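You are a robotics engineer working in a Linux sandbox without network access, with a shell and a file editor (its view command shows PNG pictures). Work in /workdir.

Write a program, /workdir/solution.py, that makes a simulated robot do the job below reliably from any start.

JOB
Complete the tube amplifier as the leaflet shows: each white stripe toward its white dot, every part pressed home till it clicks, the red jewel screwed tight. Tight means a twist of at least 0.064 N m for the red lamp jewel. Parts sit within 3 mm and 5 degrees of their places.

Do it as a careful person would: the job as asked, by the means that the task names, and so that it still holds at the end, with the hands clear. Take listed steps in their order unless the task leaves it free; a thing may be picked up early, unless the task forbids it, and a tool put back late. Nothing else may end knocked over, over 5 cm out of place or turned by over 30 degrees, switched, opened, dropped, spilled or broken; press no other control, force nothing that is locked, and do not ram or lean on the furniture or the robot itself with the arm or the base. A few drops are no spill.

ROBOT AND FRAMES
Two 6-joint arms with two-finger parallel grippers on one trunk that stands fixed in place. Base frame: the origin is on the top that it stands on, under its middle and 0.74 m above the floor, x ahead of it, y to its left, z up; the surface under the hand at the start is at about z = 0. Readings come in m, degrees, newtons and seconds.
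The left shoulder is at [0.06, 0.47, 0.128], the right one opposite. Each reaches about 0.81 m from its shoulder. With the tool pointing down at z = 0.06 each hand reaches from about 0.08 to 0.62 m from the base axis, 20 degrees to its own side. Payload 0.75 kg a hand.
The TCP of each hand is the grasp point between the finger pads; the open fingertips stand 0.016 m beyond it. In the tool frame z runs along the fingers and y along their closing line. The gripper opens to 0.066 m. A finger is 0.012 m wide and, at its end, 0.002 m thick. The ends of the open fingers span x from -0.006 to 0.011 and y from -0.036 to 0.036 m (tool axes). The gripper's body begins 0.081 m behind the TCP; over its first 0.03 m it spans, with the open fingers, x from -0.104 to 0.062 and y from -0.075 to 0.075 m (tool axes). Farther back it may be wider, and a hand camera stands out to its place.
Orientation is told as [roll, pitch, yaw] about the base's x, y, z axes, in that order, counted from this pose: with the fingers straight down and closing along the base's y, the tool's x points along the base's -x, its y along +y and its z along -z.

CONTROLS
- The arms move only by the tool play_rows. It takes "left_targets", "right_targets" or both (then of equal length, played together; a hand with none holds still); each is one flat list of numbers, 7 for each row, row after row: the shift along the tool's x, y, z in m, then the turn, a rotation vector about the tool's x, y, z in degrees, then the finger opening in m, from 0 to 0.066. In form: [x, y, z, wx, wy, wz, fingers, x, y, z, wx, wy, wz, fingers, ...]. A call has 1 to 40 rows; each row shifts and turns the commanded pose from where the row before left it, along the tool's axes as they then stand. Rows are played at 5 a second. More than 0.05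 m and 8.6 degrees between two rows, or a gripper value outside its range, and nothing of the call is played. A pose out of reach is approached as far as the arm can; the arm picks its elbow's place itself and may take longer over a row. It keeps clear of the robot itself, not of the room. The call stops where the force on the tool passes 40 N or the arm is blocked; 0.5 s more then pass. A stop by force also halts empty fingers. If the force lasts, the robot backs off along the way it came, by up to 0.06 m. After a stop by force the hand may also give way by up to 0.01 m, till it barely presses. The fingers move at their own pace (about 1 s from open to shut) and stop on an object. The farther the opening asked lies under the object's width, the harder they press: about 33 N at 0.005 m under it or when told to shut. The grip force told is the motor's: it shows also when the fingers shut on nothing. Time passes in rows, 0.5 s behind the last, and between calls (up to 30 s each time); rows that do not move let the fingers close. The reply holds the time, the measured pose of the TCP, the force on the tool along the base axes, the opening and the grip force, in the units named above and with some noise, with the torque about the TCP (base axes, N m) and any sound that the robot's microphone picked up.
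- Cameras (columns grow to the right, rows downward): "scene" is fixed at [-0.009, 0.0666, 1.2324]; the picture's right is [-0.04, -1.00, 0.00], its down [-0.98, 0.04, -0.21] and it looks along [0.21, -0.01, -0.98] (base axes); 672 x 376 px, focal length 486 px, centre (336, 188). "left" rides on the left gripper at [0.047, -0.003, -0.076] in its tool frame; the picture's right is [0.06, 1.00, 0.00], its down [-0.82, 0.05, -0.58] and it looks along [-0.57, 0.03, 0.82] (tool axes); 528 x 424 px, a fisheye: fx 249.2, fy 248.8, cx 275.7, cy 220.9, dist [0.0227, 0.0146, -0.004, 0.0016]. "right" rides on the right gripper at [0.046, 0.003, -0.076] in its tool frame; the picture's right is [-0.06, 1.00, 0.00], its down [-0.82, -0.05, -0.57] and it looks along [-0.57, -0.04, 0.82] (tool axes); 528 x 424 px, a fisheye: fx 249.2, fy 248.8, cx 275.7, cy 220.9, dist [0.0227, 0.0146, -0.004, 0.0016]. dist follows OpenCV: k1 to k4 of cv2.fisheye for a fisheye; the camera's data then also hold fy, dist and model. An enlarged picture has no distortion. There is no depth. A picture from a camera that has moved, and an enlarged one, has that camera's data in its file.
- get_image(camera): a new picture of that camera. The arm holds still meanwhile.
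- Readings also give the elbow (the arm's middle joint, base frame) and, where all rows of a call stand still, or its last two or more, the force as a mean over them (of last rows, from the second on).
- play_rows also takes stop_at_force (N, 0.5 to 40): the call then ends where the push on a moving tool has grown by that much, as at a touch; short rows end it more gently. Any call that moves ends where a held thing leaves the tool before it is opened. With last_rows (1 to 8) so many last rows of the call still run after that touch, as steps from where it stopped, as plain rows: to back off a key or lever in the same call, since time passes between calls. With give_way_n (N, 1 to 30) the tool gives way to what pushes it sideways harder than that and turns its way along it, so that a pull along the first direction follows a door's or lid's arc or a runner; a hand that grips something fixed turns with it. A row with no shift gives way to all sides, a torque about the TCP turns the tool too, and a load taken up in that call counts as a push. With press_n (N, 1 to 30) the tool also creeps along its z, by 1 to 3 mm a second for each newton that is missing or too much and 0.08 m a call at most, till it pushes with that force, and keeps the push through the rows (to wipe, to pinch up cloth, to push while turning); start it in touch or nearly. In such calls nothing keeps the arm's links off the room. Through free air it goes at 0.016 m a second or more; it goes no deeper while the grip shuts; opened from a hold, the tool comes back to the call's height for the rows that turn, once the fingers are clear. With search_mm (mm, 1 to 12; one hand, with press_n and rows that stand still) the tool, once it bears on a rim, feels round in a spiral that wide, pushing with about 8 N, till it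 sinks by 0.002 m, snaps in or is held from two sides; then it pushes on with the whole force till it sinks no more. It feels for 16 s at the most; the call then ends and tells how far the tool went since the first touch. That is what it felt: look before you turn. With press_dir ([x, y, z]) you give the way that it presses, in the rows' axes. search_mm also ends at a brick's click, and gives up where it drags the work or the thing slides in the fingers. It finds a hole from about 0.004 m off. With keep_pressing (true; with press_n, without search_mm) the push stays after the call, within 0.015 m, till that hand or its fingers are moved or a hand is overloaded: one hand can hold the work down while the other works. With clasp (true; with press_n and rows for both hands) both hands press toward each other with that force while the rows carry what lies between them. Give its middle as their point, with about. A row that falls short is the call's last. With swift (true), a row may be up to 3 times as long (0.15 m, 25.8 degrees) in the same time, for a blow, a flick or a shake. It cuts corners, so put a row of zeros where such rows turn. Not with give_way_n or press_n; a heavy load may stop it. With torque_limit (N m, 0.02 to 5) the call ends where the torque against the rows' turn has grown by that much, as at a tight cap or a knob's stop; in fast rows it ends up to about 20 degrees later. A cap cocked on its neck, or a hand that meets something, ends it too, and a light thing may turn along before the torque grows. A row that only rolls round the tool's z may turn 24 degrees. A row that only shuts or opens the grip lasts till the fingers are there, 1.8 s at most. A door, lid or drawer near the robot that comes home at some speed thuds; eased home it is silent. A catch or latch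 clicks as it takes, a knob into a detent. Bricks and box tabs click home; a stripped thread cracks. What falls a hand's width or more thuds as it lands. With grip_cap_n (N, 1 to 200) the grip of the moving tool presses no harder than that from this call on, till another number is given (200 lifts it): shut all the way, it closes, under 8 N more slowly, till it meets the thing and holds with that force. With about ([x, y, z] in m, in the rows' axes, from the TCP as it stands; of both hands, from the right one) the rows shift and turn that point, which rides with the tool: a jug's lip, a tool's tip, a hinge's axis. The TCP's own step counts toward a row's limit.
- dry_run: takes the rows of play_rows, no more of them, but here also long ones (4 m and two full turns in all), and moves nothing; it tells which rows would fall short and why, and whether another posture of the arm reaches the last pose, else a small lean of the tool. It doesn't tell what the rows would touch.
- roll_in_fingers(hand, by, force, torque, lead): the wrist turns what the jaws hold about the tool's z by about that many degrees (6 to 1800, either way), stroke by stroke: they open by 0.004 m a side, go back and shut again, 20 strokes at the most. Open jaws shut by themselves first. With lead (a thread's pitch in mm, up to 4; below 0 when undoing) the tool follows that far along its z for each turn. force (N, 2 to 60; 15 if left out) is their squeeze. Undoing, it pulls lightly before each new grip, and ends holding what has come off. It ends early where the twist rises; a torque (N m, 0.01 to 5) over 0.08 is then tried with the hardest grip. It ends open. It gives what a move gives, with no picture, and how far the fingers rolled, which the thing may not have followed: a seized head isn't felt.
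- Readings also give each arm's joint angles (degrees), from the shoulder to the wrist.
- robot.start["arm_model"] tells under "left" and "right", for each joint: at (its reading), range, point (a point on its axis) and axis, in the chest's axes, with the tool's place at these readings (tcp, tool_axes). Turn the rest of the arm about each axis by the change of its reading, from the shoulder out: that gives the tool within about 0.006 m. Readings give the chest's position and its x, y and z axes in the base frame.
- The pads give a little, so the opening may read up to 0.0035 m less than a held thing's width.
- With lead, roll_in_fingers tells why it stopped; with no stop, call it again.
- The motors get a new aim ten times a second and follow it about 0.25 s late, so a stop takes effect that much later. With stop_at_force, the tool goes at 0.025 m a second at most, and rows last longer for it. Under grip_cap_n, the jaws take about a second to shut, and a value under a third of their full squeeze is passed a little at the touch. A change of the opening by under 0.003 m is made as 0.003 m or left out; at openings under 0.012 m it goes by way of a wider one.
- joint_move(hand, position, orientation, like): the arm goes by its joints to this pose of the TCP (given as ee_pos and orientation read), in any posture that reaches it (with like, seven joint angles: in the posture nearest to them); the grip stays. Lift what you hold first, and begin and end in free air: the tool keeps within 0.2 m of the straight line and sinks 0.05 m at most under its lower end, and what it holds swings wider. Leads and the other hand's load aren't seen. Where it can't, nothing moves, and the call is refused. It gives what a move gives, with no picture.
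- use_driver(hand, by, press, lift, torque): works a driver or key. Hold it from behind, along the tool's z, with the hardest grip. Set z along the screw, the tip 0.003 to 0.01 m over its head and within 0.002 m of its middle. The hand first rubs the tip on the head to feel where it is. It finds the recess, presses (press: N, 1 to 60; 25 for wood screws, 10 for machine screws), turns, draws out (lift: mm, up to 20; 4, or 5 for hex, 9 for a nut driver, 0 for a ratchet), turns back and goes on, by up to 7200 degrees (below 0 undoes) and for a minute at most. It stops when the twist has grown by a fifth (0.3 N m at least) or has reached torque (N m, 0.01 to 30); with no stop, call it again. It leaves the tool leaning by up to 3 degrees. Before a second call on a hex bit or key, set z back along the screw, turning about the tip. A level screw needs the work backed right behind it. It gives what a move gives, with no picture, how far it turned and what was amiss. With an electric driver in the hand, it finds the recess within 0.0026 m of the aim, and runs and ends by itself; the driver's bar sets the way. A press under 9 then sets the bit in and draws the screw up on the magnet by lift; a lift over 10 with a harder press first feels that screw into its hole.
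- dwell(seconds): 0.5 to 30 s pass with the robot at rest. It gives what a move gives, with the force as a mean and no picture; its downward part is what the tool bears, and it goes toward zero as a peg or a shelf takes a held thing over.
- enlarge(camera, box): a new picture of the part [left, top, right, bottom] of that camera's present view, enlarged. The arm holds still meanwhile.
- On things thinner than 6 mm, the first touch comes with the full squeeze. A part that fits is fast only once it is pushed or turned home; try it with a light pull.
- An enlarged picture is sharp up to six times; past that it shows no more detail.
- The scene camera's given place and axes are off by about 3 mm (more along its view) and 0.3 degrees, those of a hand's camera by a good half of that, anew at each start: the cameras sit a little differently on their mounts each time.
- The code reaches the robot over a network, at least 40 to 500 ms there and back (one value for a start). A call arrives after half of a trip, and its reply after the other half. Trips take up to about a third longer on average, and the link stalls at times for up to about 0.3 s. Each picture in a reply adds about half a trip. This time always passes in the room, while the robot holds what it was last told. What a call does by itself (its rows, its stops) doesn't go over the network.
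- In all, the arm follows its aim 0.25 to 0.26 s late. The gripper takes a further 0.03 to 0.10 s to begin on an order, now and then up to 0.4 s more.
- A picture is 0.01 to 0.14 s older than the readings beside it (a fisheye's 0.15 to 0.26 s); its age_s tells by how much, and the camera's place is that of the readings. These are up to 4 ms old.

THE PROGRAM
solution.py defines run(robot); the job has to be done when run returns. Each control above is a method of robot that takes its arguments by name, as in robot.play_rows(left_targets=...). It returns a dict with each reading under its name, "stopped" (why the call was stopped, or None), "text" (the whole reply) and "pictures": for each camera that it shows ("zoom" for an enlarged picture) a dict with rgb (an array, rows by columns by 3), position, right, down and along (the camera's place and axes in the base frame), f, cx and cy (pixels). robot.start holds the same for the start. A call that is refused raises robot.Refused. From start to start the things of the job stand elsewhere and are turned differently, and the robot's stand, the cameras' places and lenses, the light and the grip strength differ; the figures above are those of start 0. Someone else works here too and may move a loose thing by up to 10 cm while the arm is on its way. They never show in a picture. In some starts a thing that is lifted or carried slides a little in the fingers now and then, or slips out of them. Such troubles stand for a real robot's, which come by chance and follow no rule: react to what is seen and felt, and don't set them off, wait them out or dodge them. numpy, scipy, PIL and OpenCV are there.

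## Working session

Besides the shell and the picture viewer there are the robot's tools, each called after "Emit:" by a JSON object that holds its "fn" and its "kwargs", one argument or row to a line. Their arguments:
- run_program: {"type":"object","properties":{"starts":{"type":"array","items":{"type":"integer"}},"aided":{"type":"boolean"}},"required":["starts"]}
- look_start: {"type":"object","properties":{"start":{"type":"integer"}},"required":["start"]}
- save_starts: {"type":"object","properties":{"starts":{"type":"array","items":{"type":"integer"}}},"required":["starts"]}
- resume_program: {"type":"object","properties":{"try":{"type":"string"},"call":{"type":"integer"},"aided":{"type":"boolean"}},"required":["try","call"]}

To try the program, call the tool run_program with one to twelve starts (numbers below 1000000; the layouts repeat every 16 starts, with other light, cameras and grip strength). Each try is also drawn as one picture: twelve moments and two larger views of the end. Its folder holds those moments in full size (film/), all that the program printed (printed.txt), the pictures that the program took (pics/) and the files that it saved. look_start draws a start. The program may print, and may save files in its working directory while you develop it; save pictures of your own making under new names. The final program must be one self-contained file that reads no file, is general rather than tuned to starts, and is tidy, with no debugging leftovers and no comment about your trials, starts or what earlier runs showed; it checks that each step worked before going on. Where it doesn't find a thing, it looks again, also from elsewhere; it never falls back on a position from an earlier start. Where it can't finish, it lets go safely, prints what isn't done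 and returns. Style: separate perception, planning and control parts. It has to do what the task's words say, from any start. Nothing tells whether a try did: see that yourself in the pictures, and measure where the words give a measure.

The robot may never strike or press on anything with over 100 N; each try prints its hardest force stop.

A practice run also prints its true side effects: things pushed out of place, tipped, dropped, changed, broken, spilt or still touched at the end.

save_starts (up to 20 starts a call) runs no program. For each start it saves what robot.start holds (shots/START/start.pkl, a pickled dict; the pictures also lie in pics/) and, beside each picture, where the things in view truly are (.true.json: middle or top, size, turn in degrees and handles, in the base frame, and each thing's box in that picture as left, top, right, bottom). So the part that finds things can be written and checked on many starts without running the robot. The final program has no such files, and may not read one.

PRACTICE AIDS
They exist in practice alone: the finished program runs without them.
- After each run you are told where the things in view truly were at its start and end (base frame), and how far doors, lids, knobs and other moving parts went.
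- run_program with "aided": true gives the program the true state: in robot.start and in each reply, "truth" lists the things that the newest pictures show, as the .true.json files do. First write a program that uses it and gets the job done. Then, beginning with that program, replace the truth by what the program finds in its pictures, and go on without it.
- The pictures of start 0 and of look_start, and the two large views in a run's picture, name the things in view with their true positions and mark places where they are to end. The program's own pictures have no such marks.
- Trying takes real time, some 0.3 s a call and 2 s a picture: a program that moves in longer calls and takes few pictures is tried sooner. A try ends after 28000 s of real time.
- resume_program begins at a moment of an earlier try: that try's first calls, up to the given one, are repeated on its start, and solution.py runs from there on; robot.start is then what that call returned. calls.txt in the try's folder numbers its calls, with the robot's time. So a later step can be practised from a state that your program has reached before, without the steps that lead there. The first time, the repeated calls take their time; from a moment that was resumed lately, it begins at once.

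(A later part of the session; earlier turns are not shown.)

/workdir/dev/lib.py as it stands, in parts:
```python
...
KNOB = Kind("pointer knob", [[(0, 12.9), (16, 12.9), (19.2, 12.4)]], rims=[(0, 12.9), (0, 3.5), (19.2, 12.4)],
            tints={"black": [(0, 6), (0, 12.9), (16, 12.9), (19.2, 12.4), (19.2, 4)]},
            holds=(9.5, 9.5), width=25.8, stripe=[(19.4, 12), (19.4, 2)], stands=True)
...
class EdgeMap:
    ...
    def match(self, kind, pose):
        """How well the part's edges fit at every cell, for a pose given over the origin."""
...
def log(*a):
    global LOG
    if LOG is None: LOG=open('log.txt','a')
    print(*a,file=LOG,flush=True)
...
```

Emit:
{"fn": "run_program", "kwargs": {
  "starts": [6,7,100,101,105]
}}

```text
start 6: the program ran to its end; ended at 402 s after 274 calls; force stops 0; side effects: none; picture: runs/019_start6/film.png
truly, at the start (base frame, m): amplifier chassis middle [0.344, 0.031, 0.069], turned -90.0 degrees; small tube middle [0.211, -0.187, 0.019], turned -46.0 degrees; small tube middle [0.139, -0.346, 0.01], turned -147.0 degrees; small tube middle [0.416, -0.382, 0.019], turned 53.0 degrees; blue capacitor middle [0.165, 0.246, 0.016], turned 41.0 degrees; blue capacitor middle [0.388, 0.36, 0.025], turned 118.0 degrees; brown rectifier tube middle [0.173, 0.342, 0.023], turned -131.0 degrees; black power tube middle [0.332, 0.276, 0.058], turned -113.0 degrees; black power tube middle [0.289, 0.389, 0.024], turned -179.0 degrees; black power tube middle [0.446, 0.325, 0.024], turned -103.0 degrees; black power tube middle [0.535, 0.023, 0.015], turned -164.0 degrees; tube shield middle [0.19, -0.005, 0.022], turned -101.0 degrees; tube shield middle [0.298, -0.284, 0.04], turned -78.0 degrees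; tube shield middle [0.417, -0.243, 0.022], turned -10.0 degrees; pointer knob middle [0.219, -0.256, 0.019], turned -50.0 degrees; pointer knob middle [0.184, -0.348, 0.015], turned 130.0 degrees
truly, at the end (base frame, m): amplifier chassis middle [0.344, 0.03, 0.069], turned -90.0 degrees; small tube middle [0.21, -0.187, 0.019], turned -46.0 degrees; small tube middle [0.139, -0.346, 0.01], turned -147.0 degrees; small tube middle [0.415, -0.382, 0.019], turned 53.0 degrees; blue capacitor middle [0.165, 0.246, 0.016], turned 41.0 degrees; blue capacitor middle [0.388, 0.36, 0.025], turned 118.0 degrees; brown rectifier tube middle [0.172, 0.342, 0.023], turned -131.0 degrees; black power tube middle [0.332, 0.275, 0.058], turned -113.0 degrees; black power tube middle [0.289, 0.389, 0.024], turned -179.0 degrees; black power tube middle [0.446, 0.324, 0.025], turned -102.0 degrees; black power tube middle [0.535, 0.023, 0.015], turned -164.0 degrees; tube shield middle [0.189, -0.006, 0.021], turned -101.0 degrees; tube shield middle [0.297, -0.285, 0.04], turned -78.0 degrees; tube shield middle [0.417, -0.244, 0.022], turned -10.0 degrees; pointer knob middle [0.219, -0.256, 0.019], turned -50.0 degrees; pointer knob middle [0.183, -0.348, 0.015], turned 129.0 degrees

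start 7: the program ran to its end; ended at 404 s after 265 calls; force stops 0; side effects: none; picture: runs/019_start7/film.png
truly, at the start (base frame, m): amplifier chassis middle [0.347, 0.13, 0.069], turned -90.0 degrees; small tube middle [0.137, -0.012, 0.01], turned -25.0 degrees; small tube middle [0.405, -0.214, 0.02], turned 179.0 degrees; blue capacitor middle [0.173, 0.321, 0.016], turned 100.0 degrees; blue capacitor middle [0.449, 0.507, 0.025], turned 48.0 degrees; brown rectifier tube middle [0.185, 0.591, 0.017], turned -154.0 degrees; black power tube middle [0.335, 0.375, 0.058], turned -113.0 degrees; black power tube middle [0.447, 0.433, 0.024], turned 77.0 degrees; black power tube middle [0.209, 0.444, 0.024], turned 168.0 degrees; black power tube middle [0.534, 0.187, 0.015], turned 63.0 degrees; tube shield middle [0.215, 0.09, 0.022], turned -5.0 degrees; tube shield middle [0.3, -0.185, 0.04], turned -78.0 degrees; tube shield middle [0.406, -0.263, 0.022], turned -5.0 degrees; pointer knob middle [0.28, -0.119, 0.019], turned -145.0 degrees; pointer knob middle [0.138, -0.267, 0.01], turned -75.0 degrees; pointer knob middle [0.469, -0.232, 0.019], turned 19.0 degrees
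truly, at the end (base frame, m): amplifier chassis middle [0.347, 0.129, 0.069], turned -90.0 degrees; small tube middle [0.137, -0.012, 0.01], turned -25.0 degrees; small tube middle [0.404, -0.214, 0.02], turned -178.0 degrees; blue capacitor middle [0.173, 0.321, 0.016], turned 100.0 degrees; blue capacitor middle [0.449, 0.507, 0.025], turned 48.0 degrees; brown rectifier tube middle [0.185, 0.591, 0.017], turned -154.0 degrees; black power tube middle [0.335, 0.375, 0.058], turned -113.0 degrees; black power tube middle [0.447, 0.433, 0.025], turned 74.0 degrees; black power tube middle [0.208, 0.444, 0.025], turned 169.0 degrees; black power tube middle [0.534, 0.187, 0.015], turned 63.0 degrees; tube shield middle [0.215, 0.09, 0.022], turned -5.0 degrees; tube shield middle [0.3, -0.185, 0.04], turned -78.0 degrees; tube shield middle [0.405, -0.264, 0.022], turned -5.0 degrees; pointer knob middle [0.28, -0.119, 0.019], turned -145.0 degrees; pointer knob middle [0.138, -0.267, 0.01], turned -75.0 degrees; pointer knob middle [0.468, -0.232, 0.019], turned 19.0 degrees

start 100: the program ran to its end; ended at 2313 s after 1694 calls; force stops 1, the hardest at 40 N; side effects: none; picture: runs/019_start100/film.png
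truly, at the start (base frame, m): amplifier chassis middle [0.347, 0.13, 0.069], turned -90.0 degrees; small tube middle [0.197, 0.127, 0.019], turned 25.0 degrees; small tube middle [0.208, -0.343, 0.01], turned 7.0 degrees; small tube middle [0.466, -0.254, 0.019], turned 142.0 degrees; blue capacitor middle [0.231, 0.346, 0.025], turned 73.0 degrees; blue capacitor middle [0.459, 0.453, 0.025], turned 100.0 degrees; brown rectifier tube middle [0.517, 0.292, 0.017], turned -137.0 degrees; black power tube middle [0.335, 0.375, 0.058], turned -113.0 degrees; black power tube middle [0.527, 0.37, 0.015], turned -31.0 degrees; black power tube middle [0.409, 0.444, 0.024], turned 18.0 degrees; black power tube middle [0.56, 0.193, 0.015], turned -84.0 degrees; tube shield middle [0.155, -0.131, 0.013], turned 76.0 degrees; tube shield middle [0.3, -0.185, 0.04], turned -78.0 degrees; tube shield middle [0.319, -0.244, 0.022], turned -87.0 degrees; pointer knob middle [0.384, -0.135, 0.019], turned -61.0 degrees; pointer knob middle [0.152, -0.291, 0.01], turned 70.0 degrees
truly, at the end (base frame, m): amplifier chassis middle [0.347, 0.129, 0.069], turned -90.0 degrees; small tube middle [0.278, 0.277, 0.087], turned -88.0 degrees; small tube middle [0.278, 0.223, 0.087], turned -89.0 degrees; blue capacitor middle [0.418, 0.063, 0.092], turned 78.0 degrees; blue capacitor middle [0.417, 0.117, 0.092], turned 19.0 degrees; brown rectifier tube middle [0.344, -0.008, 0.111], turned -91.0 degrees; black power tube middle [0.343, 0.271, 0.104], turned -89.0 degrees; black power tube middle [0.344, 0.073, 0.104], turned -90.0 degrees; black power tube middle [0.343, 0.139, 0.104], turned -90.0 degrees; black power tube middle [0.343, 0.205, 0.104], turned -89.0 degrees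; tube shield middle [0.278, 0.169, 0.088], turned -80.0 degrees; tube shield middle [0.278, 0.277, 0.088], turned 27.0 degrees; tube shield middle [0.278, 0.223, 0.088], turned -173.0 degrees; pointer knob middle [0.384, -0.136, 0.019], turned -61.0 degrees; pointer knob middle [0.152, -0.016, 0.01], turned -108.0 degrees; pointer knob middle [0.434, -0.124, 0.019], turned 75.0 degrees
brown rectifier: the brown rectifier did not go into its seat
brown rectifier: the brown rectifier did not go into its seat
brown rectifier: the brown rectifier did not go into its seat
brown rectifier: the brown rectifier did not go into its seat
small tube 1: the stripe of the small tube was not found
small tube 2: the fingers did not get round the small tube
pointer knob 1: the pointer knob did not click
pointer knob 1: the pointer knob did not click
pointer knob 1: the pointer knob did not click
pointer knob 1: the pointer knob did not click
pointer knob 1: the pointer knob did not click
pointer knob 1: the pointer knob did not click
pointer knob 1: the pointer knob did not click
pointer knob 1: the pointer knob did not click
pointer knob 1: the pointer knob did not click
pointer knob 1: the pointer knob did not click
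pointer knob 1: the pointer knob did not click
pointer knob 1: the pointer knob did not click
pointer knob 1: the pointer knob did not click
pointer knob 1: the pointer knob did not click
pointer knob 1: given up after 14 attempts
Not done: pointer knob 1, pointer knob 2, pointer knob 3, red jewel

start 101: the program ran to its end; ended at 1243 s after 971 calls; force stops 0; side effects: amp can2 is still touched; picture: runs/019_start101/film.png
truly, at the start (base frame, m): amplifier chassis middle [0.347, 0.03, 0.069], turned -90.0 degrees; small tube middle [0.261, -0.174, 0.019], turned 63.0 degrees; small tube middle [0.235, -0.447, 0.01], turned 145.0 degrees; small tube middle [0.293, -0.342, 0.019], turned 144.0 degrees; blue capacitor middle [0.119, 0.211, 0.016], turned -44.0 degrees; blue capacitor middle [0.422, 0.372, 0.025], turned 48.0 degrees; brown rectifier tube middle [0.263, 0.376, 0.027], turned -92.0 degrees; black power tube middle [0.335, 0.275, 0.058], turned -113.0 degrees; black power tube middle [0.508, 0.108, 0.02], turned 43.0 degrees; black power tube middle [0.137, 0.29, 0.015], turned -149.0 degrees; tube shield middle [0.122, -0.027, 0.013], turned 149.0 degrees; tube shield middle [0.3, -0.285, 0.04], turned -78.0 degrees; tube shield middle [0.454, -0.358, 0.022], turned -55.0 degrees; pointer knob middle [0.105, -0.11, 0.01], turned 113.0 degrees; pointer knob middle [0.404, -0.259, 0.019], turned 165.0 degrees; pointer knob middle [0.273, -0.386, 0.019], turned -4.0 degrees
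truly, at the end (base frame, m): amplifier chassis middle [0.341, 0.026, 0.069], turned -92.0 degrees; small tube middle [0.261, -0.175, 0.019], turned 63.0 degrees; small tube middle [0.235, -0.447, 0.01], turned 145.0 degrees; small tube middle [0.292, -0.343, 0.019], turned 144.0 degrees; blue capacitor middle [0.411, 0.012, 0.093], turned 86.0 degrees; blue capacitor middle [0.415, -0.031, 0.133], turned 52.0 degrees; brown rectifier tube middle [0.263, 0.375, 0.027], turned -92.0 degrees; black power tube middle [0.335, 0.274, 0.058], turned -113.0 degrees; black power tube middle [0.508, 0.108, 0.02], turned 47.0 degrees; black power tube middle [0.137, 0.29, 0.016], turned -149.0 degrees; black power tube middle [0.527, 0.274, 0.015], turned 87.0 degrees; tube shield middle [0.122, -0.027, 0.013], turned 149.0 degrees; tube shield middle [0.299, -0.286, 0.04], turned -78.0 degrees; tube shield middle [0.453, -0.359, 0.022], turned -55.0 degrees; pointer knob middle [0.105, -0.11, 0.01], turned 113.0 degrees; pointer knob middle [0.403, -0.26, 0.019], turned 165.0 degrees
blue capacitor 2: the blue capacitor does not sit right
blue capacitor 2: the part does not come free
blue capacitor 2: the part does not come free
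blue capacitor 2: the blue capacitor does not sit right
blue capacitor 2: the right arm cannot go straight on
blue capacitor 2: no blue capacitor was seen where a hand can take it
blue capacitor 2: the fingers did not get round the blue capacitor
blue capacitor 2: the fingers did not get round the blue capacitor
blue capacitor 2: the fingers did not get round the blue capacitor
blue capacitor 2: the blue capacitor does not sit right
blue capacitor 2: the part does not come free
blue capacitor 2: the blue capacitor did not click
blue capacitor 2: the blue capacitor did not click
blue capacitor 2: the blue capacitor did not click
blue capacitor 2: given up after 14 attempts
Not done: blue capacitor 2, black power tube 1, black power tube 2, black power tube 3, black power tube 4, brown rectifier, small tube 1, small tube 2, small tube 3, tube shield 1, tube shield 2, tube shield 3, pointer knob 1, pointer knob 2, pointer knob 3, red jewel

start 105: the program ran to its end; ended at 2243 s after 1668 calls; force stops 0; side effects: none; picture: runs/019_start105/film.png
truly, at the start (base frame, m): amplifier chassis middle [0.347, 0.03, 0.069], turned -90.0 degrees; small tube middle [0.142, -0.118, 0.01], turned -165.0 degrees; small tube middle [0.429, -0.283, 0.019], turned 160.0 degrees; small tube middle [0.14, -0.365, 0.01], turned 155.0 degrees; blue capacitor middle [0.154, 0.319, 0.016], turned 117.0 degrees; blue capacitor middle [0.389, 0.416, 0.025], turned 13.0 degrees; brown rectifier tube middle [0.275, 0.394, 0.026], turned 146.0 degrees; black power tube middle [0.335, 0.275, 0.058], turned -113.0 degrees; black power tube middle [0.409, 0.343, 0.025], turned 93.0 degrees; black power tube middle [0.514, 0.369, 0.016], turned 12.0 degrees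; black power tube middle [0.175, 0.365, 0.021], turned -132.0 degrees; tube shield middle [0.209, -0.178, 0.022], turned 140.0 degrees; tube shield middle [0.3, -0.285, 0.04], turned -78.0 degrees; tube shield middle [0.416, -0.185, 0.022], turned -5.0 degrees; pointer knob middle [0.046, -0.121, 0.01], turned 82.0 degrees; pointer knob middle [0.472, -0.212, 0.019], turned 127.0 degrees
truly, at the end (base frame, m): amplifier chassis middle [0.347, 0.03, 0.069], turned -90.0 degrees; small tube middle [0.278, 0.178, 0.087], turned -89.0 degrees; small tube middle [0.278, 0.069, 0.087], turned -89.0 degrees; blue capacitor middle [0.417, -0.036, 0.092], turned -158.0 degrees; blue capacitor middle [0.417, 0.018, 0.092], turned -173.0 degrees; brown rectifier tube middle [0.343, -0.107, 0.111], turned -91.0 degrees; black power tube middle [0.343, 0.172, 0.104], turned -89.0 degrees; black power tube middle [0.343, -0.026, 0.104], turned -90.0 degrees; black power tube middle [0.343, 0.106, 0.104], turned -89.0 degrees; black power tube middle [0.343, 0.04, 0.104], turned -91.0 degrees; tube shield middle [0.278, 0.124, 0.088], turned 155.0 degrees; tube shield middle [0.278, 0.178, 0.088], turned 1.0 degrees; tube shield middle [0.138, 0.022, 0.031], turned 150.0 degrees; pointer knob middle [0.046, -0.121, 0.01], turned 82.0 degrees; pointer knob middle [0.472, -0.212, 0.019], turned 127.0 degrees; pointer knob middle [0.22, -0.313, 0.019], turned -140.0 degrees
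tube shield 1: the tube shield did not go into its seat
small tube 1: the stripe of the small tube was not found
tube shield 3: the tube shield did not click
tube shield 3: the tube shield did not click
tube shield 3: the tube shield did not go into its seat
tube shield 3: the tube shield did not go into its seat
tube shield 3: the fingers did not get round the tube shield
tube shield 3: the tube shield did not go into its seat
tube shield 3: the tube shield did not go into its seat
tube shield 3: the tube shield did not go into its seat
tube shield 3: the tube shield did not go into its seat
tube shield 3: the tube shield did not go into its seat
tube shield 3: the tube shield did not go into its seat
tube shield 3: the tube shield did not go into its seat
tube shield 3: the tube shield did not go into its seat
tube shield 3: the tube shield did not go into its seat
tube shield 3: given up after 14 attempts
Not done: tube shield 3, pointer knob 1, pointer knob 2, pointer knob 3, red jewel
```

```bash
cd /workdir; for s in 6 7; do echo "=== $s"; grep -E "torque grew|ESC|BEAR|measure_at_rest|heard|!!|END" runs/019_start$s/log.txt | cut -c1-150 | sed 's/stopped in row \([0-9]*\).*/STOP \1/' | awk '!/ESC/ || (n++%3==0)'; grep -c STROKE runs/019_start$s/log.txt; done
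```

```text
=== 6
  BEAR 4 red jewel [-0.6 -0.5 12.7] [-0.9, 0.5, 0.6] {}
  BEAR 4 red jewel [-0.6 -0.4 10.3] [0.6, -0.5, 2.0] {}
  BEAR 4 red jewel [-0.4 -0.3 7.3] [-0.4, 0.4, 2.2] {}
  BEAR 4 red jewel [0.5 -0.3 4.5] [0.8, 1.5, 1.7] {}
  measure_at_rest@32 red jewel r=0.666 score [0.63 0.48] moved [-0.2 0.0 -0.6] turn [0.7 0.0 -0.0] at [-71.8 -157.2 61.0] axis [0.2 -0.4] roll -0.3 kn
    #102 t220.2 r play16 p[-70.9 -156.9 78.9] F[0.6, 0.0, 2.6] T[-0.08, 0.03, -0.17] gap 19.8/9 STOP 3
    #114 t240.1 r play16 p[-69.5 -155.6 79.6] F[0.2, 1.0, 0.7] T[0.01, 0.12, -0.11] gap 19.8/9 STOP 4
    #121 t247.7 r play16 p[-69.8 -155.9 79.7] F[0.1, 0.2, 1.0] T[0.01, -0.09, -0.12] gap 19.8/10 STOP 3
    #127 t254.1 r play16 p[-70.7 -156.8 79.6] F[-0.1, 1.0, 3.1] T[-0.1, 0.02, -0.08] gap 19.8/10 STOP 3
    #133 t260.5 r play16 p[-70.5 -156.5 79.3] F[-1.3, -0.6, 0.0] T[-0.04, -0.11, -0.12] gap 19.8/10 STOP 3
  measure_at_rest@139 red jewel r=0.651 score [0.6  0.49] moved [-0.7 -0.5 -2.6] turn [-0.0 -0.1 -0.0] at [-72.5 -157.7 58.3] axis [0.1 -0.4] roll 0.0
ESC 12 turn 3.0 [0.05, 0.0, 0.0] 9.2 0.02 {}
ESC 12 turn 11.8 [0.15, 0.01, 0.15] 9.8 0.02 {}
ESC 12 turn 20.4 [0.11, -0.03, 0.08] 10.9 0.02 {}
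ESC 12 turn 29.9 [0.0, 0.11, 0.05] 11.7 0.02 {}
ESC 16 turn 8.6 [0.02, 0.13, 0.08] 16.1 0.02 {}
ESC 16 turn 17.6 [0.06, 0.04, 0.21] 16.9 0.02 {}
ESC 16 turn 26.7 [0.15, -0.01, 0.1] 17.9 0.02 {}
ESC 20 turn 5.8 [-0.1, -0.18, -0.02] 19.4 0.02 {}
ESC 20 turn 14.5 [-0.14, -0.06, 0.25] 19.3 0.019 {}
ESC 20 turn 23.7 [0.11, 0.04, 0.18] 21.3 0.02 {}
ESC 26 turn 2.9 [-0.08, 0.14, 0.12] 25.8 0.02 {}
ESC 26 turn 11.3 [-0.1, -0.02, 0.19] 24.5 0.019 {}
ESC 26 turn 20.3 [-0.07, 0.08, 0.31] 26.0 0.02 {}
ESC 26 turn 29.3 [0.08, 0.01, 0.2] 25.9 0.02 {}
ESC 33 turn 8.7 [0.07, -0.05, 0.18] 33.8 0.019 {}
ESC 33 turn 17.0 [-0.22, -0.05, 0.42] 32.9 0.019 {}
ESC 33 turn 26.6 [0.24, 0.06, 0.26] 33.0 0.02 {}
  measure_at_rest@274 red jewel r=0.652 score [0.58 0.52] moved [-0.1 0.6 -0.0] turn [-0.3 -0.4 -0.0] at [-72.5 -157.2 58.3] axis [-0.3 -0.1] roll 0.0
END t 401.8 calls 274 cpu 4.911625455
20
=== 7
  BEAR 4 red jewel [-0.0 -1.2 10.5] [-0.1, 0.4, 2.0] {}
  BEAR 4 red jewel [0.4 -0.4 7.1] [-0.1, 0.9, 2.2] {}
  BEAR 4 red jewel [0.4 -0.7 4.6] [0.3, 0.7, 1.7] {}
  measure_at_rest@30 red jewel r=0.678 score [0.62 0.54] moved [-0.1 0.7 -1.7] turn [-0.4 -0.4 0.0] at [-71.7 -157.1 59.9] axis [-0.5 0.5] roll -0.1 k
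    #101 t228.4 r play16 p[-72.5 -157.7 78.2] F[0.2, 0.3, 2.4] T[-0.09, -0.01, -0.2] gap 19.6/10 STOP 9
    #108 t237.1 r play16 p[-69.7 -155.8 76.1] F[-0.5, 0.4, 2.5] T[-0.09, -0.06, -0.08] gap 19.7/10 STOP 3
    #115 t244.3 r play16 p[-69.4 -155.1 78.2] F[-0.1, 0.0, 1.4] T[-0.09, -0.05, -0.12] gap 19.7/10 STOP 3
  measure_at_rest@121 red jewel r=0.657 score [0.59 0.54] moved [-0.6 -0.5 -2.8] turn [-0.2 -0.9 0.0] at [-72.0 -157.7 57.2] axis [-1.4 0.6] roll 0.0 
ESC 12 turn 3.0 [0.13, 0.01, 0.14] 10.1 0.019 {}
ESC 12 turn 12.1 [0.09, -0.01, 0.13] 11.8 0.02 {}
ESC 12 turn 21.2 [0.1, 0.04, 0.11] 12.1 0.02 {}
ESC 12 turn 30.4 [-0.16, 0.07, 0.05] 10.2 0.02 {}
ESC 16 turn 9.0 [-0.03, 0.07, 0.22] 15.1 0.02 {}
ESC 16 turn 17.9 [0.12, 0.04, 0.15] 16.3 0.02 {}
ESC 16 turn 27.2 [-0.04, 0.12, 0.05] 15.5 0.02 {}
ESC 20 turn 5.4 [0.14, 0.01, 0.27] 19.3 0.019 {}
ESC 20 turn 14.5 [0.18, 0.03, 0.12] 20.8 0.02 {}
ESC 20 turn 23.8 [0.04, 0.03, 0.17] 20.1 0.02 {}
ESC 26 turn 3.0 [0.25, 0.09, 0.14] 25.5 0.019 {}
ESC 26 turn 11.4 [0.15, 0.03, 0.27] 27.5 0.02 {}
ESC 26 turn 20.9 [0.18, 0.08, 0.23] 27.7 0.02 {}
ESC 26 turn 30.0 [-0.02, 0.12, 0.05] 26.2 0.019 {}
ESC 33 turn 8.0 [-0.07, -0.04, 0.4] 32.8 0.019 {}
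ESC 33 turn 17.5 [0.07, -0.01, 0.3] 32.7 0.02 {}
ESC 33 turn 26.4 [0.22, 0.08, 0.21] 32.5 0.02 {}
  measure_at_rest@265 red jewel r=0.666 score [0.58 0.56] moved [-0.4 0.3 -0.2] turn [0.3 0.4 -0.0] at [-72.5 -157.3 56.9] axis [-1.0 0.3] roll 0.0 kn
END t 403.6 calls 265 cpu 5.298003424
17
```

```bash
cd /workdir; grep -vE "^    #" runs/019_start101/log.txt | cut -c1-210 | sed -n 1,75p
```

```text
CALIBRATE@0 t0 
CALIBRATE@29 t46 
FIRST_SURVEY@58 t91 
LISTED cpu 37 views 58 capab 0.85 [74.2 342.6 24.7]; capab 0.77 [-228.0 181.8 15.7]; knobp 0.74 [56.7 -288.1 18.6]; tubeb 0.74 [179.9 245.3 15.7]; knobp 0.74 [-242.5 -138.7 9.6]; knobp 0.73 [-74.2 -415.7 17.8];
FILL@292 t272 0 blue capacitor 1
TAKE@292 t272 
  confirm@296 blue capacitor r=True score [0.78] moved [-0.0 -0.2 -0.3] turn [0.9 -0.8 -0.1] at [-204.6 205.5 16.1] axis [-40.0 -41.0] roll 45.3 known 0 stripes [] cpu 0.1
CLOSE_ON@296 t307 left tilt 90 at [-222.0 187.7 22.6] q[ 78.  -2. 136.  -2.  46. 124.]
REGRASP_FOR@302 t314 
HAND_OVER@302 t314 cost 3.1
  measure_held@309 blue capacitor r=ok score [0.76 0.76] moved [-0.1 -0.0 0.5] turn [-1.1 -0.4 0.7] grip [9.0 0.4 4.2] axis [57.3 -0.7] known 0 stripes [] cpu 0.3
CLOSE_ON@309 t329 right tilt 16 at [-154.8 60.4 109.2] q[63. 30. 83. 52. 52.  2.]
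  measure_held@319 blue capacitor r=ok score [0.8  0.74] moved [0.0 0.9 -0.0] turn [-0.0 0.2 0.2] grip [9.2 0.2 23.3] axis [-15.6 -0.1] known 0 stripes [] cpu 0.2
LINE_UP@319 t340 
  measure_held@328 blue capacitor r=ok score [0.77 0.76] moved [0.2 -0.0 0.1] turn [0.0 -0.1 -0.0] grip [9.5 0.4 24.0] axis [-15.6 0.0] known 0 stripes [] cpu 0.2
FEEL_IN@328 t350 tilt 15.8 q[53. 47. 33.  0. 86.  1.]
  BEAR 9 blue capacitor [-1.5 -2.1 7.0] [3.6, 5.2, 7.8] {}
PRESS@330 t353 
  BEAR 12 blue capacitor [-1.7 -2.3 4.0] [-2.2, -2.4, 12.3] {}
  BEAR 16 blue capacitor [-1.9 -2.7 3.7] [-0.4, 0.5, 18.3] {}
  BEAR 20 blue capacitor [-1.8 -2.5 0.5] [2.7, 2.7, 22.8] {'snap': 1}
CHECK@336 t360 
  measure_at_rest@339 blue capacitor r=0.825 score [0.77 0.79] moved [1.2 1.3 0.9] turn [3.8 -3.2 -0.0] at [70.6 -10.2 59.2] axis [-2.5 -3.1] roll -0.0 known 0 stripes [] cpu 0.1
FILL@339 t361 1 blue capacitor 2
TAKE@339 t361 
  confirm@343 blue capacitor r=True score [0.79] moved [0.9 -0.3 -0.3] turn [-0.8 -0.9 -0.3] at [99.9 319.8 25.2] axis [-42.3 38.6] roll -40.0 known 0 stripes [] cpu 0.1
CLOSE_ON@343 t370 left tilt 90 at [81.5 336.5 31.6] q[ 16.  14. 111.  -0.  53. -27.]
REGRASP_FOR@350 t379 
HAND_OVER@350 t379 cost 2.1
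  measure_held@357 blue capacitor r=ok score [0.75 0.82] moved [0.7 -1.2 0.4] turn [-0.9 0.1 1.2] grip [10.7 0.1 6.7] axis [57.3 -0.4] known 0 stripes [] cpu 0.3
CLOSE_ON@357 t392 right tilt 8 at [-195.9 -36.6 127.0] q[ 59.  12. 114.  75.  51.  18.]
  measure_held@369 blue capacitor r=ok score [0.83 0.76] moved [-0.6 1.0 -0.2] turn [0.2 0.3 0.2] grip [6.3 0.1 21.9] axis [-8.5 -0.0] known 0 stripes [] cpu 0.2
LINE_UP@369 t404 
  measure_held@379 blue capacitor r=ok score [0.73 0.73] moved [0.0 0.2 -0.2] turn [0.0 -0.0 -0.0] grip [6.3 0.1 22.0] axis [-8.4 -0.1] known 0 stripes [] cpu 0.3
FEEL_IN@379 t424 tilt 8.4 q[ 49.  41.  44.   3.  89. -18.]
  BEAR 9 blue capacitor [-1.0 -2.1 5.9] [4.4, 5.3, 10.3] {}
PRESS@381 t426 
  BEAR 12 blue capacitor [-1.2 -2.5 4.7] [-1.3, -0.2, 14.4] {}
  BEAR 16 blue capacitor [-1.2 -2.6 3.9] [-1.2, -0.2, 16.8] {}
  BEAR 20 blue capacitor [-1.5 -3.3 2.2] [-3.4, -3.1, 19.1] {}
  BEAR 24 blue capacitor [-1.5 -3.5 1.3] [-2.0, -2.7, 25.5] {}
  BEAR 27 blue capacitor [-1.4 -3.2 0.9] [1.8, 2.4, 29.0] {'snap': 1}
CHECK@389 t436 
  measure_at_rest@392 blue capacitor r=0.805 score [0.74 0.78] moved [0.5 1.6 0.6] turn [4.8 -2.3 0.0] at [70.4 -64.3 59.1] axis [-2.0 -3.9] roll -0.1 known 0 stripes [] cpu 0.2
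  measure_at_rest@394 blue capacitor r=0.808 score [0.75 0.78] moved [0.0 -0.0 0.1] turn [0.0 -0.0 -0.0] at [70.5 -64.3 59.2] axis [-2.0 -3.9] roll -0.1 known 0 stripes [] cpu 0.2
UNSEAT@394 t437 
!! check@394 Failed: the blue capacitor does not sit right
FILL@394 t437 1 blue capacitor 2
TAKE@394 t437 
  confirm@398 blue capacitor r=True score [0.77] moved [-0.3 -0.4 -0.1] turn [0.2 -0.1 0.0] at [70.2 -64.6 59.1] axis [-2.1 -4.1] roll -0.1 known 0 stripes [] cpu 0.1
CLOSE_ON@398 t441 right tilt 8 at [68.9 -66.3 116.5] q[ 48.  36.  58.   5.  77. -22.]
!! take@409 Failed: the part does not come free
FILL@409 t455 1 blue capacitor 2
TAKE@409 t455 
  confirm@413 blue capacitor r=True score [0.64] moved [1.7 3.6 -0.3] turn [1.1 -2.0 -0.0] at [67.7 -68.3 66.2] axis [-1.9 -2.3] roll -0.3 known 0 stripes [] cpu 0.1
CLOSE_ON@413 t459 right tilt 8 at [66.7 -68.2 123.7] q[ 48.  36.  56.   4.  80. -21.]
!! take@423 Failed: the part does not come free
FILL@423 t472 1 blue capacitor 2
TAKE@423 t472 
  confirm@427 blue capacitor r=True score [0.59] moved [2.0 5.2 0.0] turn [-179.6 1.1 -1.4] at [64.0 -69.8 139.7] axis [1.1 -0.0] roll -0.3 known 0 stripes [] cpu 0.1
  confirm@430 blue capacitor r=True score [0.53] moved [-0.3 -3.2 -0.3] turn [0.4 -0.6 0.0] at [63.4 -73.3 139.5] axis [1.7 0.3] roll -0.3 known 0 stripes [] cpu 0.1
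CLOSE_ON@430 t479 right tilt 135 at [63.8 -73.2 124.7] q[ 35.  32.  74.  48.  69. -91.]
REGRASP_FOR@439 t491 
HAND_OVER@439 t491 cost 3.2
  measure_held@447 blue capacitor r=ok score [0.75 0.69] moved [-2.5 2.6 -6.2] turn [-31.7 7.7 18.2] grip [10.3 0.3 18.1] axis [8.0 -1.6] known 0 stripes [] cpu 2.0
HAND_OVER@447 t512 cost 3.7
  measure_held@454 blue capacitor r=ok score [0.81 0.76] moved [-5.0 9.0 -1.1] turn [-101.7 -28.7 145.7] grip [12.2 -0.4 28.3] axis [-8.0 1.6] known 0 stripes [] cpu 1.7
LINE_UP@454 t532 
  measure_held@463 blue capacitor r=ok score [0.75 0.76] moved [0.2 0.4 -0.4] turn [-0.1 -0.0 0.1] grip [11.9 -0.4 28.5] axis [-8.1 1.7] known 0 stripes [] cpu 1.4
FEEL_IN@463 t547 tilt 8.3 q[49. 44. 39.  3. 93. -8.]
  BEAR 9 blue capacitor [-1.4 -1.2 5.0] [3.5, 5.2, 15.1] {}
PRESS@465 t550 
  BEAR 12 blue capacitor [-1.6 -1.1 4.0] [2.3, 2.7, 19.8] {}
  BEAR 16 blue capacitor [-1.8 -1.5 0.3] [-4.2, -2.5, 17.5] {'snap': 1}
CHECK@470 t556 
```

```bash
cd /workdir; cat > dev/lg.sh <<'E'
#!/bin/bash
# lg.sh run from to [pattern-excluded]  : non-call log lines between call numbers
awk -v a=$2 -v b=$3 '{ if (match($0,/[#@][0-9]+/)) n=substr($0,RSTART+1,RLENGTH-1)+0; if (n>=a && n<=b) print }' runs/$1/log.txt | grep -vE "${4:-^    #}" | sed 's/ cpu [0-9.]*$//; s/black power tube/PT/; s/blue capacitor/CAP/; s/brown rectifier/RECT/; s/pointer knob/KNOB/; s/tube shield/SH/; s/small tube/ST/' | cut -c1-${5:-190}
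E
chmod +x dev/lg.sh; grep -E "^FILL|!!|END" runs/019_start100/log.txt | cut -c1-100 | head -44; grep -E "^FILL|!!|END" runs/019_start105/log.txt | cut -c1-100 | head -34
```

```text
FILL@283 t287 0 blue capacitor 1
FILL@351 t416 1 blue capacitor 2
FILL@421 t525 2 black power tube 1
FILL@464 t577 3 black power tube 2
FILL@531 t694 4 black power tube 3
FILL@633 t851 5 black power tube 4
FILL@702 t964 6 brown rectifier
!! feel_in@774 Failed: the brown rectifier did not go into its seat
FILL@775 t1076 6 brown rectifier
!! feel_in@810 Failed: the brown rectifier did not go into its seat
FILL@811 t1112 6 brown rectifier
!! feel_in@846 Failed: the brown rectifier did not go into its seat
FILL@847 t1150 6 brown rectifier
!! feel_in@884 Failed: the brown rectifier did not go into its seat
FILL@885 t1190 6 brown rectifier
FILL@921 t1226 7 small tube 1
!! line_up@1000 Failed: the stripe of the small tube was not found
FILL@1000 t1348 7 small tube 1
FILL@1034 t1386 8 small tube 2
!! close_on@1075 Lost: the fingers did not get round the small tube
!! hand_over@1075 Failed: the fingers did not get round the small tube
FILL@1075 t1458 8 small tube 2
FILL@1133 t1550 9 small tube 3
FILL@1185 t1629 10 tube shield 1
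FILL@1239 t1719 11 tube shield 2
FILL@1296 t1804 12 tube shield 3
FILL@1356 t1896 13 pointer knob 1
!! press@1416 Failed: the pointer knob did not click
FILL@1417 t2003 13 pointer knob 1
!! press@1435 Failed: the pointer knob did not click
FILL@1436 t2023 13 pointer knob 1
!! press@1453 Failed: the pointer knob did not click
FILL@1454 t2042 13 pointer knob 1
!! press@1472 Failed: the pointer knob did not click
FILL@1473 t2061 13 pointer knob 1
!! press@1491 Failed: the pointer knob did not click
FILL@1492 t2082 13 pointer knob 1
!! press@1510 Failed: the pointer knob did not click
FILL@1511 t2102 13 pointer knob 1
!! press@1528 Failed: the pointer knob did not click
FILL@1529 t2121 13 pointer knob 1
!! press@1547 Failed: the pointer knob did not click
FILL@1548 t2141 13 pointer knob 1
!! press@1579 Failed: the pointer knob did not click
FILL@292 t284 0 blue capacitor 1
FILL@346 t391 1 blue capacitor 2
FILL@395 t466 2 black power tube 1
FILL@424 t505 3 black power tube 2
FILL@492 t613 4 black power tube 3
FILL@541 t691 5 black power tube 4
FILL@591 t768 6 brown rectifier
FILL@654 t850 7 small tube 1
FILL@708 t942 8 small tube 2
FILL@757 t1023 9 small tube 3
FILL@814 t1118 10 tube shield 1
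!! feel_in@865 Failed: the tube shield did not go into its seat
FILL@866 t1210 7 small tube 1
!! line_up@920 Failed: the stripe of the small tube was not found
FILL@920 t1300 7 small tube 1
FILL@946 t1328 10 tube shield 1
FILL@990 t1392 11 tube shield 2
FILL@1076 t1497 12 tube shield 3
!! press@1131 Failed: the tube shield did not click
FILL@1132 t1583 12 tube shield 3
!! press@1161 Failed: the tube shield did not click
FILL@1162 t1617 12 tube shield 3
!! feel_in@1217 Failed: the tube shield did not go into its seat
FILL@1218 t1675 12 tube shield 3
!! feel_in@1236 Failed: the tube shield did not go into its seat
FILL@1237 t1699 9 small tube 3
FILL@1276 t1764 12 tube shield 3
!! close_on@1286 Lost: the fingers did not get round the tube shield
FILL@1286 t1787 12 tube shield 3
!! feel_in@1394 Failed: the tube shield did not go into its seat
FILL@1395 t1954 12 tube shield 3
!! feel_in@1430 Failed: the tube shield did not go into its seat
FILL@1431 t1990 12 tube shield 3
!! feel_in@1463 Failed: the tube shield did not go into its seat
```

```bash
cd /workdir; dev/lg.sh 019_start100 735 760 | cut -c1-170; echo ...; dev/lg.sh 019_start100 885 921| cut -c1-150 | grep -v "BEAR 6" ; echo ...;  dev/lg.sh 019_start100 1375 1436 | cut -c1-170
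```

```text
  measure_held@744 RECT r=ok score [0.66 0.69] moved [-0.3 0.2 0.5] turn [-0.1 -0.1 0.8] grip [8.0 0.2 37.1] axis [-8.1 0.3] known 1 stripes ['-2:0.34', '-0:0.94']
FEEL_IN@744 t1042 tilt 8.2 q[62. 36. 48. -9. 89. 30.]
  BEAR 6 RECT [-2.5 -1.2 12.8] [1.1, 2.8, 10.0] {}
  BEAR 6 RECT [-2.5 -1.3 12.8] [0.9, 2.5, 12.6] {}
  BEAR 6 RECT [-1.8 -0.5 12.9] [2.0, 3.5, 8.1] {}
  BEAR 6 RECT [-1.8 -0.7 12.9] [1.2, 4.6, 13.3] {}
  BEAR 6 RECT [-2.1 -1.5 12.6] [2.1, 4.6, 11.2] {}
  BEAR 6 RECT [-2.1 -1.5 12.6] [1.1, 2.5, 12.6] {}
  BEAR 6 RECT [-2.0 -1.4 12.8] [1.1, 0.2, 5.1] {}
  BEAR 6 RECT [-1.9 -1.3 12.8] [1.2, 3.8, 12.6] {}
  BEAR 6 RECT [-1.1 -1.2 12.6] [3.4, 4.4, 10.8] {}
  BEAR 6 RECT [-1.1 -1.3 12.6] [2.4, 3.9, 12.2] {}
...
FILL@885 t1190 6 RECT
REGRASP_FOR@885 t1190 
LINE_UP@885 t1190 
  measure_held@891 RECT r=ok score [0.67 0.68] moved [-0.4 -0.5 0.6] turn [-0.2 0.3 -0.3] grip [9.0 0.4 36.3] axis [-10.0 0.1] known 1 stripes ['-2:0.
FEEL_IN@891 t1194 tilt 10.1 q[62. 35. 50. -9. 88. 30.]
PRESS@913 t1218 
  BEAR 12 RECT [-0.5 -1.7 0.2] [2.0, 3.2, 12.3] {}
  BEAR 16 RECT [1.0 -1.3 -0.4] [4.2, 6.6, 18.8] {'snap': 1}
CHECK@918 t1224 
  measure_at_rest@921 RECT r=0.756 score [0.7  0.71] moved [0.5 0.3 -0.5] turn [0.2 -0.1 -1.0] at [-3.5 -135.5 55.4] axis [0.2 0.1] roll -1.2 known 1 
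FILL@921 t1226 7 ST 1
TAKE@921 t1226 
...
  confirm@1376 KNOB r=True score [0.64] moved [0.9 0.1 -0.3] turn [-0.4 -0.1 -1.4] at [-212.5 -128.4 -0.8] axis [0.6 -1.1] roll -87.6 known 1 stripes ['0:1.06']
CLOSE_ON@1376 t1938 left tilt 0 at [-209.4 -129.7 18.2] q[80. 32. 84.  1. 66. 60.]
PUT_DOWN@1383 t1947 
TAKE@1387 t1957 
  confirm@1391 KNOB r=True score [0.62] moved [1.1 0.9 -0.0] turn [-0.6 0.1 -8.0] at [-204.2 -136.9 0.2] axis [2.5 2.1] roll 136.4 known 1 stripes ['0:0.93']
CLOSE_ON@1391 t1961 left tilt 0 at [-205.8 -138.0 19.3] q[ 78.  31.  84.   4.  63. -68.]
LINE_UP@1397 t1969 
  measure_held@1405 KNOB r=ok score [0.57 0.4 ] moved [0.3 2.2 -0.9] turn [-4.2 0.9 6.3] grip [0.2 -0.2 11.1] axis [-4.2 0.1] known 1 stripes ['-0:0.84', '0:0.00']
FEEL_IN@1405 t1989 tilt 4.2 q[ 57.  14.  95.   1.  71. 136.]
  BEAR 7 KNOB [-0.3 1.2 13.0] [1.9, -1.5, 5.1] {}
  BEAR 7 KNOB [0.1 0.4 7.1] [2.1, -1.6, 1.7] {}
PRESS@1408 t1993 
  BEAR 12 KNOB [0.4 0.4 1.8] [0.6, -1.7, 11.3] {}
  BEAR 16 KNOB [0.6 0.4 1.6] [-0.8, 1.9, 21.5] {}
  BEAR 20 KNOB [0.6 0.5 1.4] [-1.9, 2.2, 24.6] {}
  BEAR 24 KNOB [0.6 0.5 1.4] [-2.2, 4.6, 27.7] {}
  BEAR 27 KNOB [0.6 0.5 1.4] [-1.9, 3.6, 32.2] {}
  BEAR 30 KNOB [0.6 0.4 1.3] [-3.0, 4.4, 35.8] {}
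  BEAR 33 KNOB [0.8 0.4 1.3] [-0.3, 0.5, -0.6] {}
!! press@1416 Failed: the KNOB did not click
BACK_OUT@1416 t2002 
FILL@1417 t2003 13 KNOB 1
REGRASP_FOR@1417 t2003 
LINE_UP@1417 t2003 
  measure_held@1424 KNOB r=ok score [0.54 0.36] moved [0.0 0.3 -0.4] turn [-0.8 0.2 0.3] grip [0.1 -0.4 11.6] axis [-5.0 0.1] known 1 stripes ['-0:0.94', '5:0.22']
FEEL_IN@1424 t2009 tilt 5.0 q[ 59.  16.  92.  -3.  75. 132.]
  BEAR 7 KNOB [-0.3 0.6 12.6] [1.4, -2.3, 8.8] {}
  BEAR 7 KNOB [0.2 0.6 6.5] [3.2, -3.3, 2.9] {}
PRESS@1427 t2013 
  BEAR 12 KNOB [0.6 0.3 1.7] [0.3, -0.5, 12.9] {}
  BEAR 16 KNOB [0.8 0.2 1.2] [-1.3, 2.4, 22.7] {}
  BEAR 20 KNOB [0.9 0.3 1.2] [-2.1, 3.3, 24.1] {}
  BEAR 24 KNOB [0.9 0.5 0.9] [-1.6, 4.8, 30.3] {}
  BEAR 27 KNOB [0.9 0.5 0.9] [-1.6, 4.0, 34.6] {}
  BEAR 30 KNOB [0.9 0.5 0.8] [-1.2, 3.9, 38.4] {}
  BEAR 33 KNOB [0.9 0.4 0.8] [-2.0, 5.1, 39.6] {}
!! press@1435 Failed: the KNOB did not click
BACK_OUT@1435 t2021 
FILL@1436 t2023 13 KNOB 1
REGRASP_FOR@1436 t2023 
LINE_UP@1436 t2023 
```

```bash
cd /workdir; dev/lg.sh 019_start105 845 866 | cut -c1-170; echo ...; dev/lg.sh 019_start105 1105 1185| cut -c1-150
```

```text
  measure_held@853 SH r=ok score [0.74 0.65] moved [-0.9 -0.1 -1.0] turn [0.4 -0.4 0.0] grip [2.2 0.4 22.7] axis [-0.1 0.5] known 0 stripes []
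FEEL_IN@853 t1193 tilt 0.5 q[  53.   -0.   99.    3.   79. -158.]
  BEAR 4 SH [-1.1 -0.6 57.7] [-0.4, -1.4, 2.2] {}
  BEAR 4 SH [-1.4 0.1 55.3] [0.4, -1.5, 1.1] {}
  BEAR 4 SH [-1.5 0.4 52.8] [0.7, -0.4, 1.7] {}
  BEAR 4 SH [-1.6 0.6 51.4] [0.8, -1.7, 1.7] {}
  BEAR 4 SH [-1.5 0.6 49.2] [-1.1, -0.4, 1.3] {}
  BEAR 4 SH [-1.4 0.4 47.9] [0.4, -0.2, 0.9] {}
FEEL_IN@860 t1202 tilt 0.5 q[  53.    1.  102.    4.   76. -159.]
  BEAR 4 SH [-1.3 1.0 7.4] [-0.2, -0.7, 1.2] {}
  BEAR 4 SH [-1.4 1.0 7.3] [-1.1, 0.2, 3.8] {}
  BEAR 4 SH [-1.1 1.7 10.2] [0.4, 0.7, 2.1] {'pop': 1}
!! feel_in@865 Failed: the SH did not go into its seat
BACK_OUT@865 t1208 
UNSEAT@866 t1210 
FILL@866 t1210 7 ST 1
PUT_DOWN@866 t1210 
...
  measure_held@1107 SH r=ok score [0.72 0.76] moved [-1.1 -0.5 -1.0] turn [-0.3 0.2 -0.1] grip [0.0 0.6 22.7] axis [7.6 -0.3] known 0 stripes []
LINE_UP@1107 t1544 
  measure_held@1115 SH r=ok score [0.78 0.65] moved [0.2 -0.4 0.3] turn [0.1 -0.2 0.0] grip [0.3 0.7 22.3] axis [7.7 -0.2] known 0 stripes []
FEEL_IN@1115 t1562 tilt 7.7 q[ 60.  12.  83.   6.  75. 158.]
  BEAR 4 SH [-1.0 1.7 56.9] [-0.9, 0.8, 1.0] {}
  BEAR 4 SH [-1.0 1.8 53.3] [0.7, -0.1, 1.3] {}
  BEAR 4 SH [-0.4 1.0 50.7] [0.7, -0.3, 1.5] {}
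  BEAR 4 SH [-0.4 1.1 47.6] [1.0, -1.5, 1.6] {}
FEEL_IN@1120 t1568 tilt 7.7 q[ 60.  13.  86.   6.  72. 157.]
  BEAR 4 SH [-0.2 0.6 6.6] [1.5, -2.1, 1.4] {}
  BEAR 4 SH [-0.5 0.4 5.2] [0.5, -2.2, 0.9] {}
  BEAR 4 SH [-0.3 0.4 2.7] [1.2, -1.5, 1.4] {}
PRESS@1124 t1573 
  BEAR 12 SH [-0.2 0.8 1.3] [1.3, -2.0, 15.6] {}
  BEAR 16 SH [-0.1 0.7 1.1] [1.0, -1.3, 21.9] {}
  BEAR 20 SH [-0.3 1.0 0.8] [1.4, -2.4, 23.6] {}
  BEAR 24 SH [-0.4 1.7 -0.1] [1.7, -3.4, 23.5] {}
  BEAR 27 SH [-0.9 2.0 -3.8] [2.4, -4.9, 23.3] {}
  BEAR 30 SH [-1.0 4.1 -10.8] [1.5, -4.4, 24.5] {'pop': 1}
!! press@1131 Failed: the SH did not click
BACK_OUT@1131 t1580 
FILL@1132 t1583 12 SH 3
REGRASP_FOR@1132 t1583 
LINE_UP@1132 t1583 
  measure_held@1138 SH r=ok score [0.74 0.67] moved [0.3 -2.4 11.8] turn [-4.2 -1.1 0.0] grip [4.4 0.5 11.0] axis [3.4 0.3] known 0 stripes []
  measure_held@1143 SH r=ok score [0.79 0.72] moved [-0.0 -0.5 0.4] turn [-0.1 -0.1 -0.1] grip [4.6 0.7 11.1] axis [3.4 0.3] known 0 stripes []
FEEL_IN@1143 t1593 tilt 3.5 q[ 60.  15.  81.   4.  79. 159.]
  BEAR 4 SH [-1.4 0.7 57.7] [0.0, 0.4, 1.4] {}
  BEAR 4 SH [-1.3 0.2 55.1] [-0.1, -0.7, 1.9] {}
  BEAR 4 SH [-1.3 0.3 52.4] [0.7, -0.2, 2.5] {}
  BEAR 4 SH [-1.4 0.9 49.9] [-0.6, -0.8, 1.6] {}
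  BEAR 4 SH [-1.5 0.8 47.6] [0.5, -0.2, 1.5] {}
FEEL_IN@1149 t1601 tilt 3.5 q[ 60.  16.  84.   5.  75. 158.]
  BEAR 4 SH [-1.0 0.6 8.0] [-0.8, -0.7, 4.4] {}
  BEAR 4 SH [-0.5 0.2 7.1] [1.2, -1.8, 1.8] {}
  BEAR 4 SH [-0.4 0.2 5.5] [1.2, -2.1, 2.3] {}
  BEAR 4 SH [-0.5 0.4 4.4] [0.5, -0.3, 1.7] {}
  BEAR 4 SH [-0.4 0.4 3.4] [1.8, -1.4, 2.5] {}
PRESS@1155 t1608 
  BEAR 12 SH [-0.6 0.6 0.9] [0.0, -2.0, 13.8] {}
  BEAR 16 SH [-0.5 0.5 0.8] [0.6, -2.4, 18.5] {}
  BEAR 20 SH [-0.4 0.5 0.6] [1.9, -3.0, 22.5] {}
  BEAR 24 SH [-0.7 1.2 -1.3] [2.7, -3.1, 23.4] {}
  BEAR 27 SH [-0.6 1.6 -5.1] [2.5, -2.5, 23.8] {}
!! press@1161 Failed: the SH did not click
BACK_OUT@1161 t1614 
FILL@1162 t1617 12 SH 3
REGRASP_FOR@1162 t1617 
LINE_UP@1162 t1617 
  measure_held@1168 SH r=ok score [0.73 0.64] moved [0.0 -0.5 5.9] turn [-2.8 -0.2 -0.1] grip [5.5 0.5 5.3] axis [0.6 0.2] known 0 stripes []
  measure_held@1173 SH r=ok score [0.71 0.63] moved [-0.1 0.1 0.3] turn [-0.1 -0.1 0.0] grip [5.2 0.5 5.1] axis [0.5 0.2] known 0 stripes []
FEEL_IN@1173 t1626 tilt 0.6 q[ 61.  17.  79.   4.  81. 159.]
  BEAR 4 SH [-0.9 0.6 58.4] [0.7, -1.0, 2.4] {}
  BEAR 4 SH [-0.7 0.6 56.8] [1.2, -1.2, 1.9] {}
  BEAR 4 SH [-0.8 0.3 55.4] [0.4, -0.6, 1.7] {}
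  BEAR 4 SH [-0.5 0.1 53.9] [1.1, -0.3, 1.5] {}
  BEAR 4 SH [-0.7 -0.2 52.4] [-0.2, -1.2, 1.7] {}
  BEAR 4 SH [-0.7 0.5 50.1] [0.4, -0.2, 2.0] {}
  BEAR 4 SH [-0.8 0.2 49.2] [0.4, -0.7, 2.2] {}
  BEAR 4 SH [-0.8 0.5 48.5] [0.9, -0.6, 1.8] {}
FEEL_IN@1182 t1636 tilt 0.6 q[ 61.  18.  82.   3.  78. 159.]
  BEAR 4 SH [-1.1 1.5 8.3] [-0.6, 2.6, 1.8] {}
  BEAR 4 SH [-1.1 1.5 8.3] [-2.0, 2.1, 5.7] {}
```

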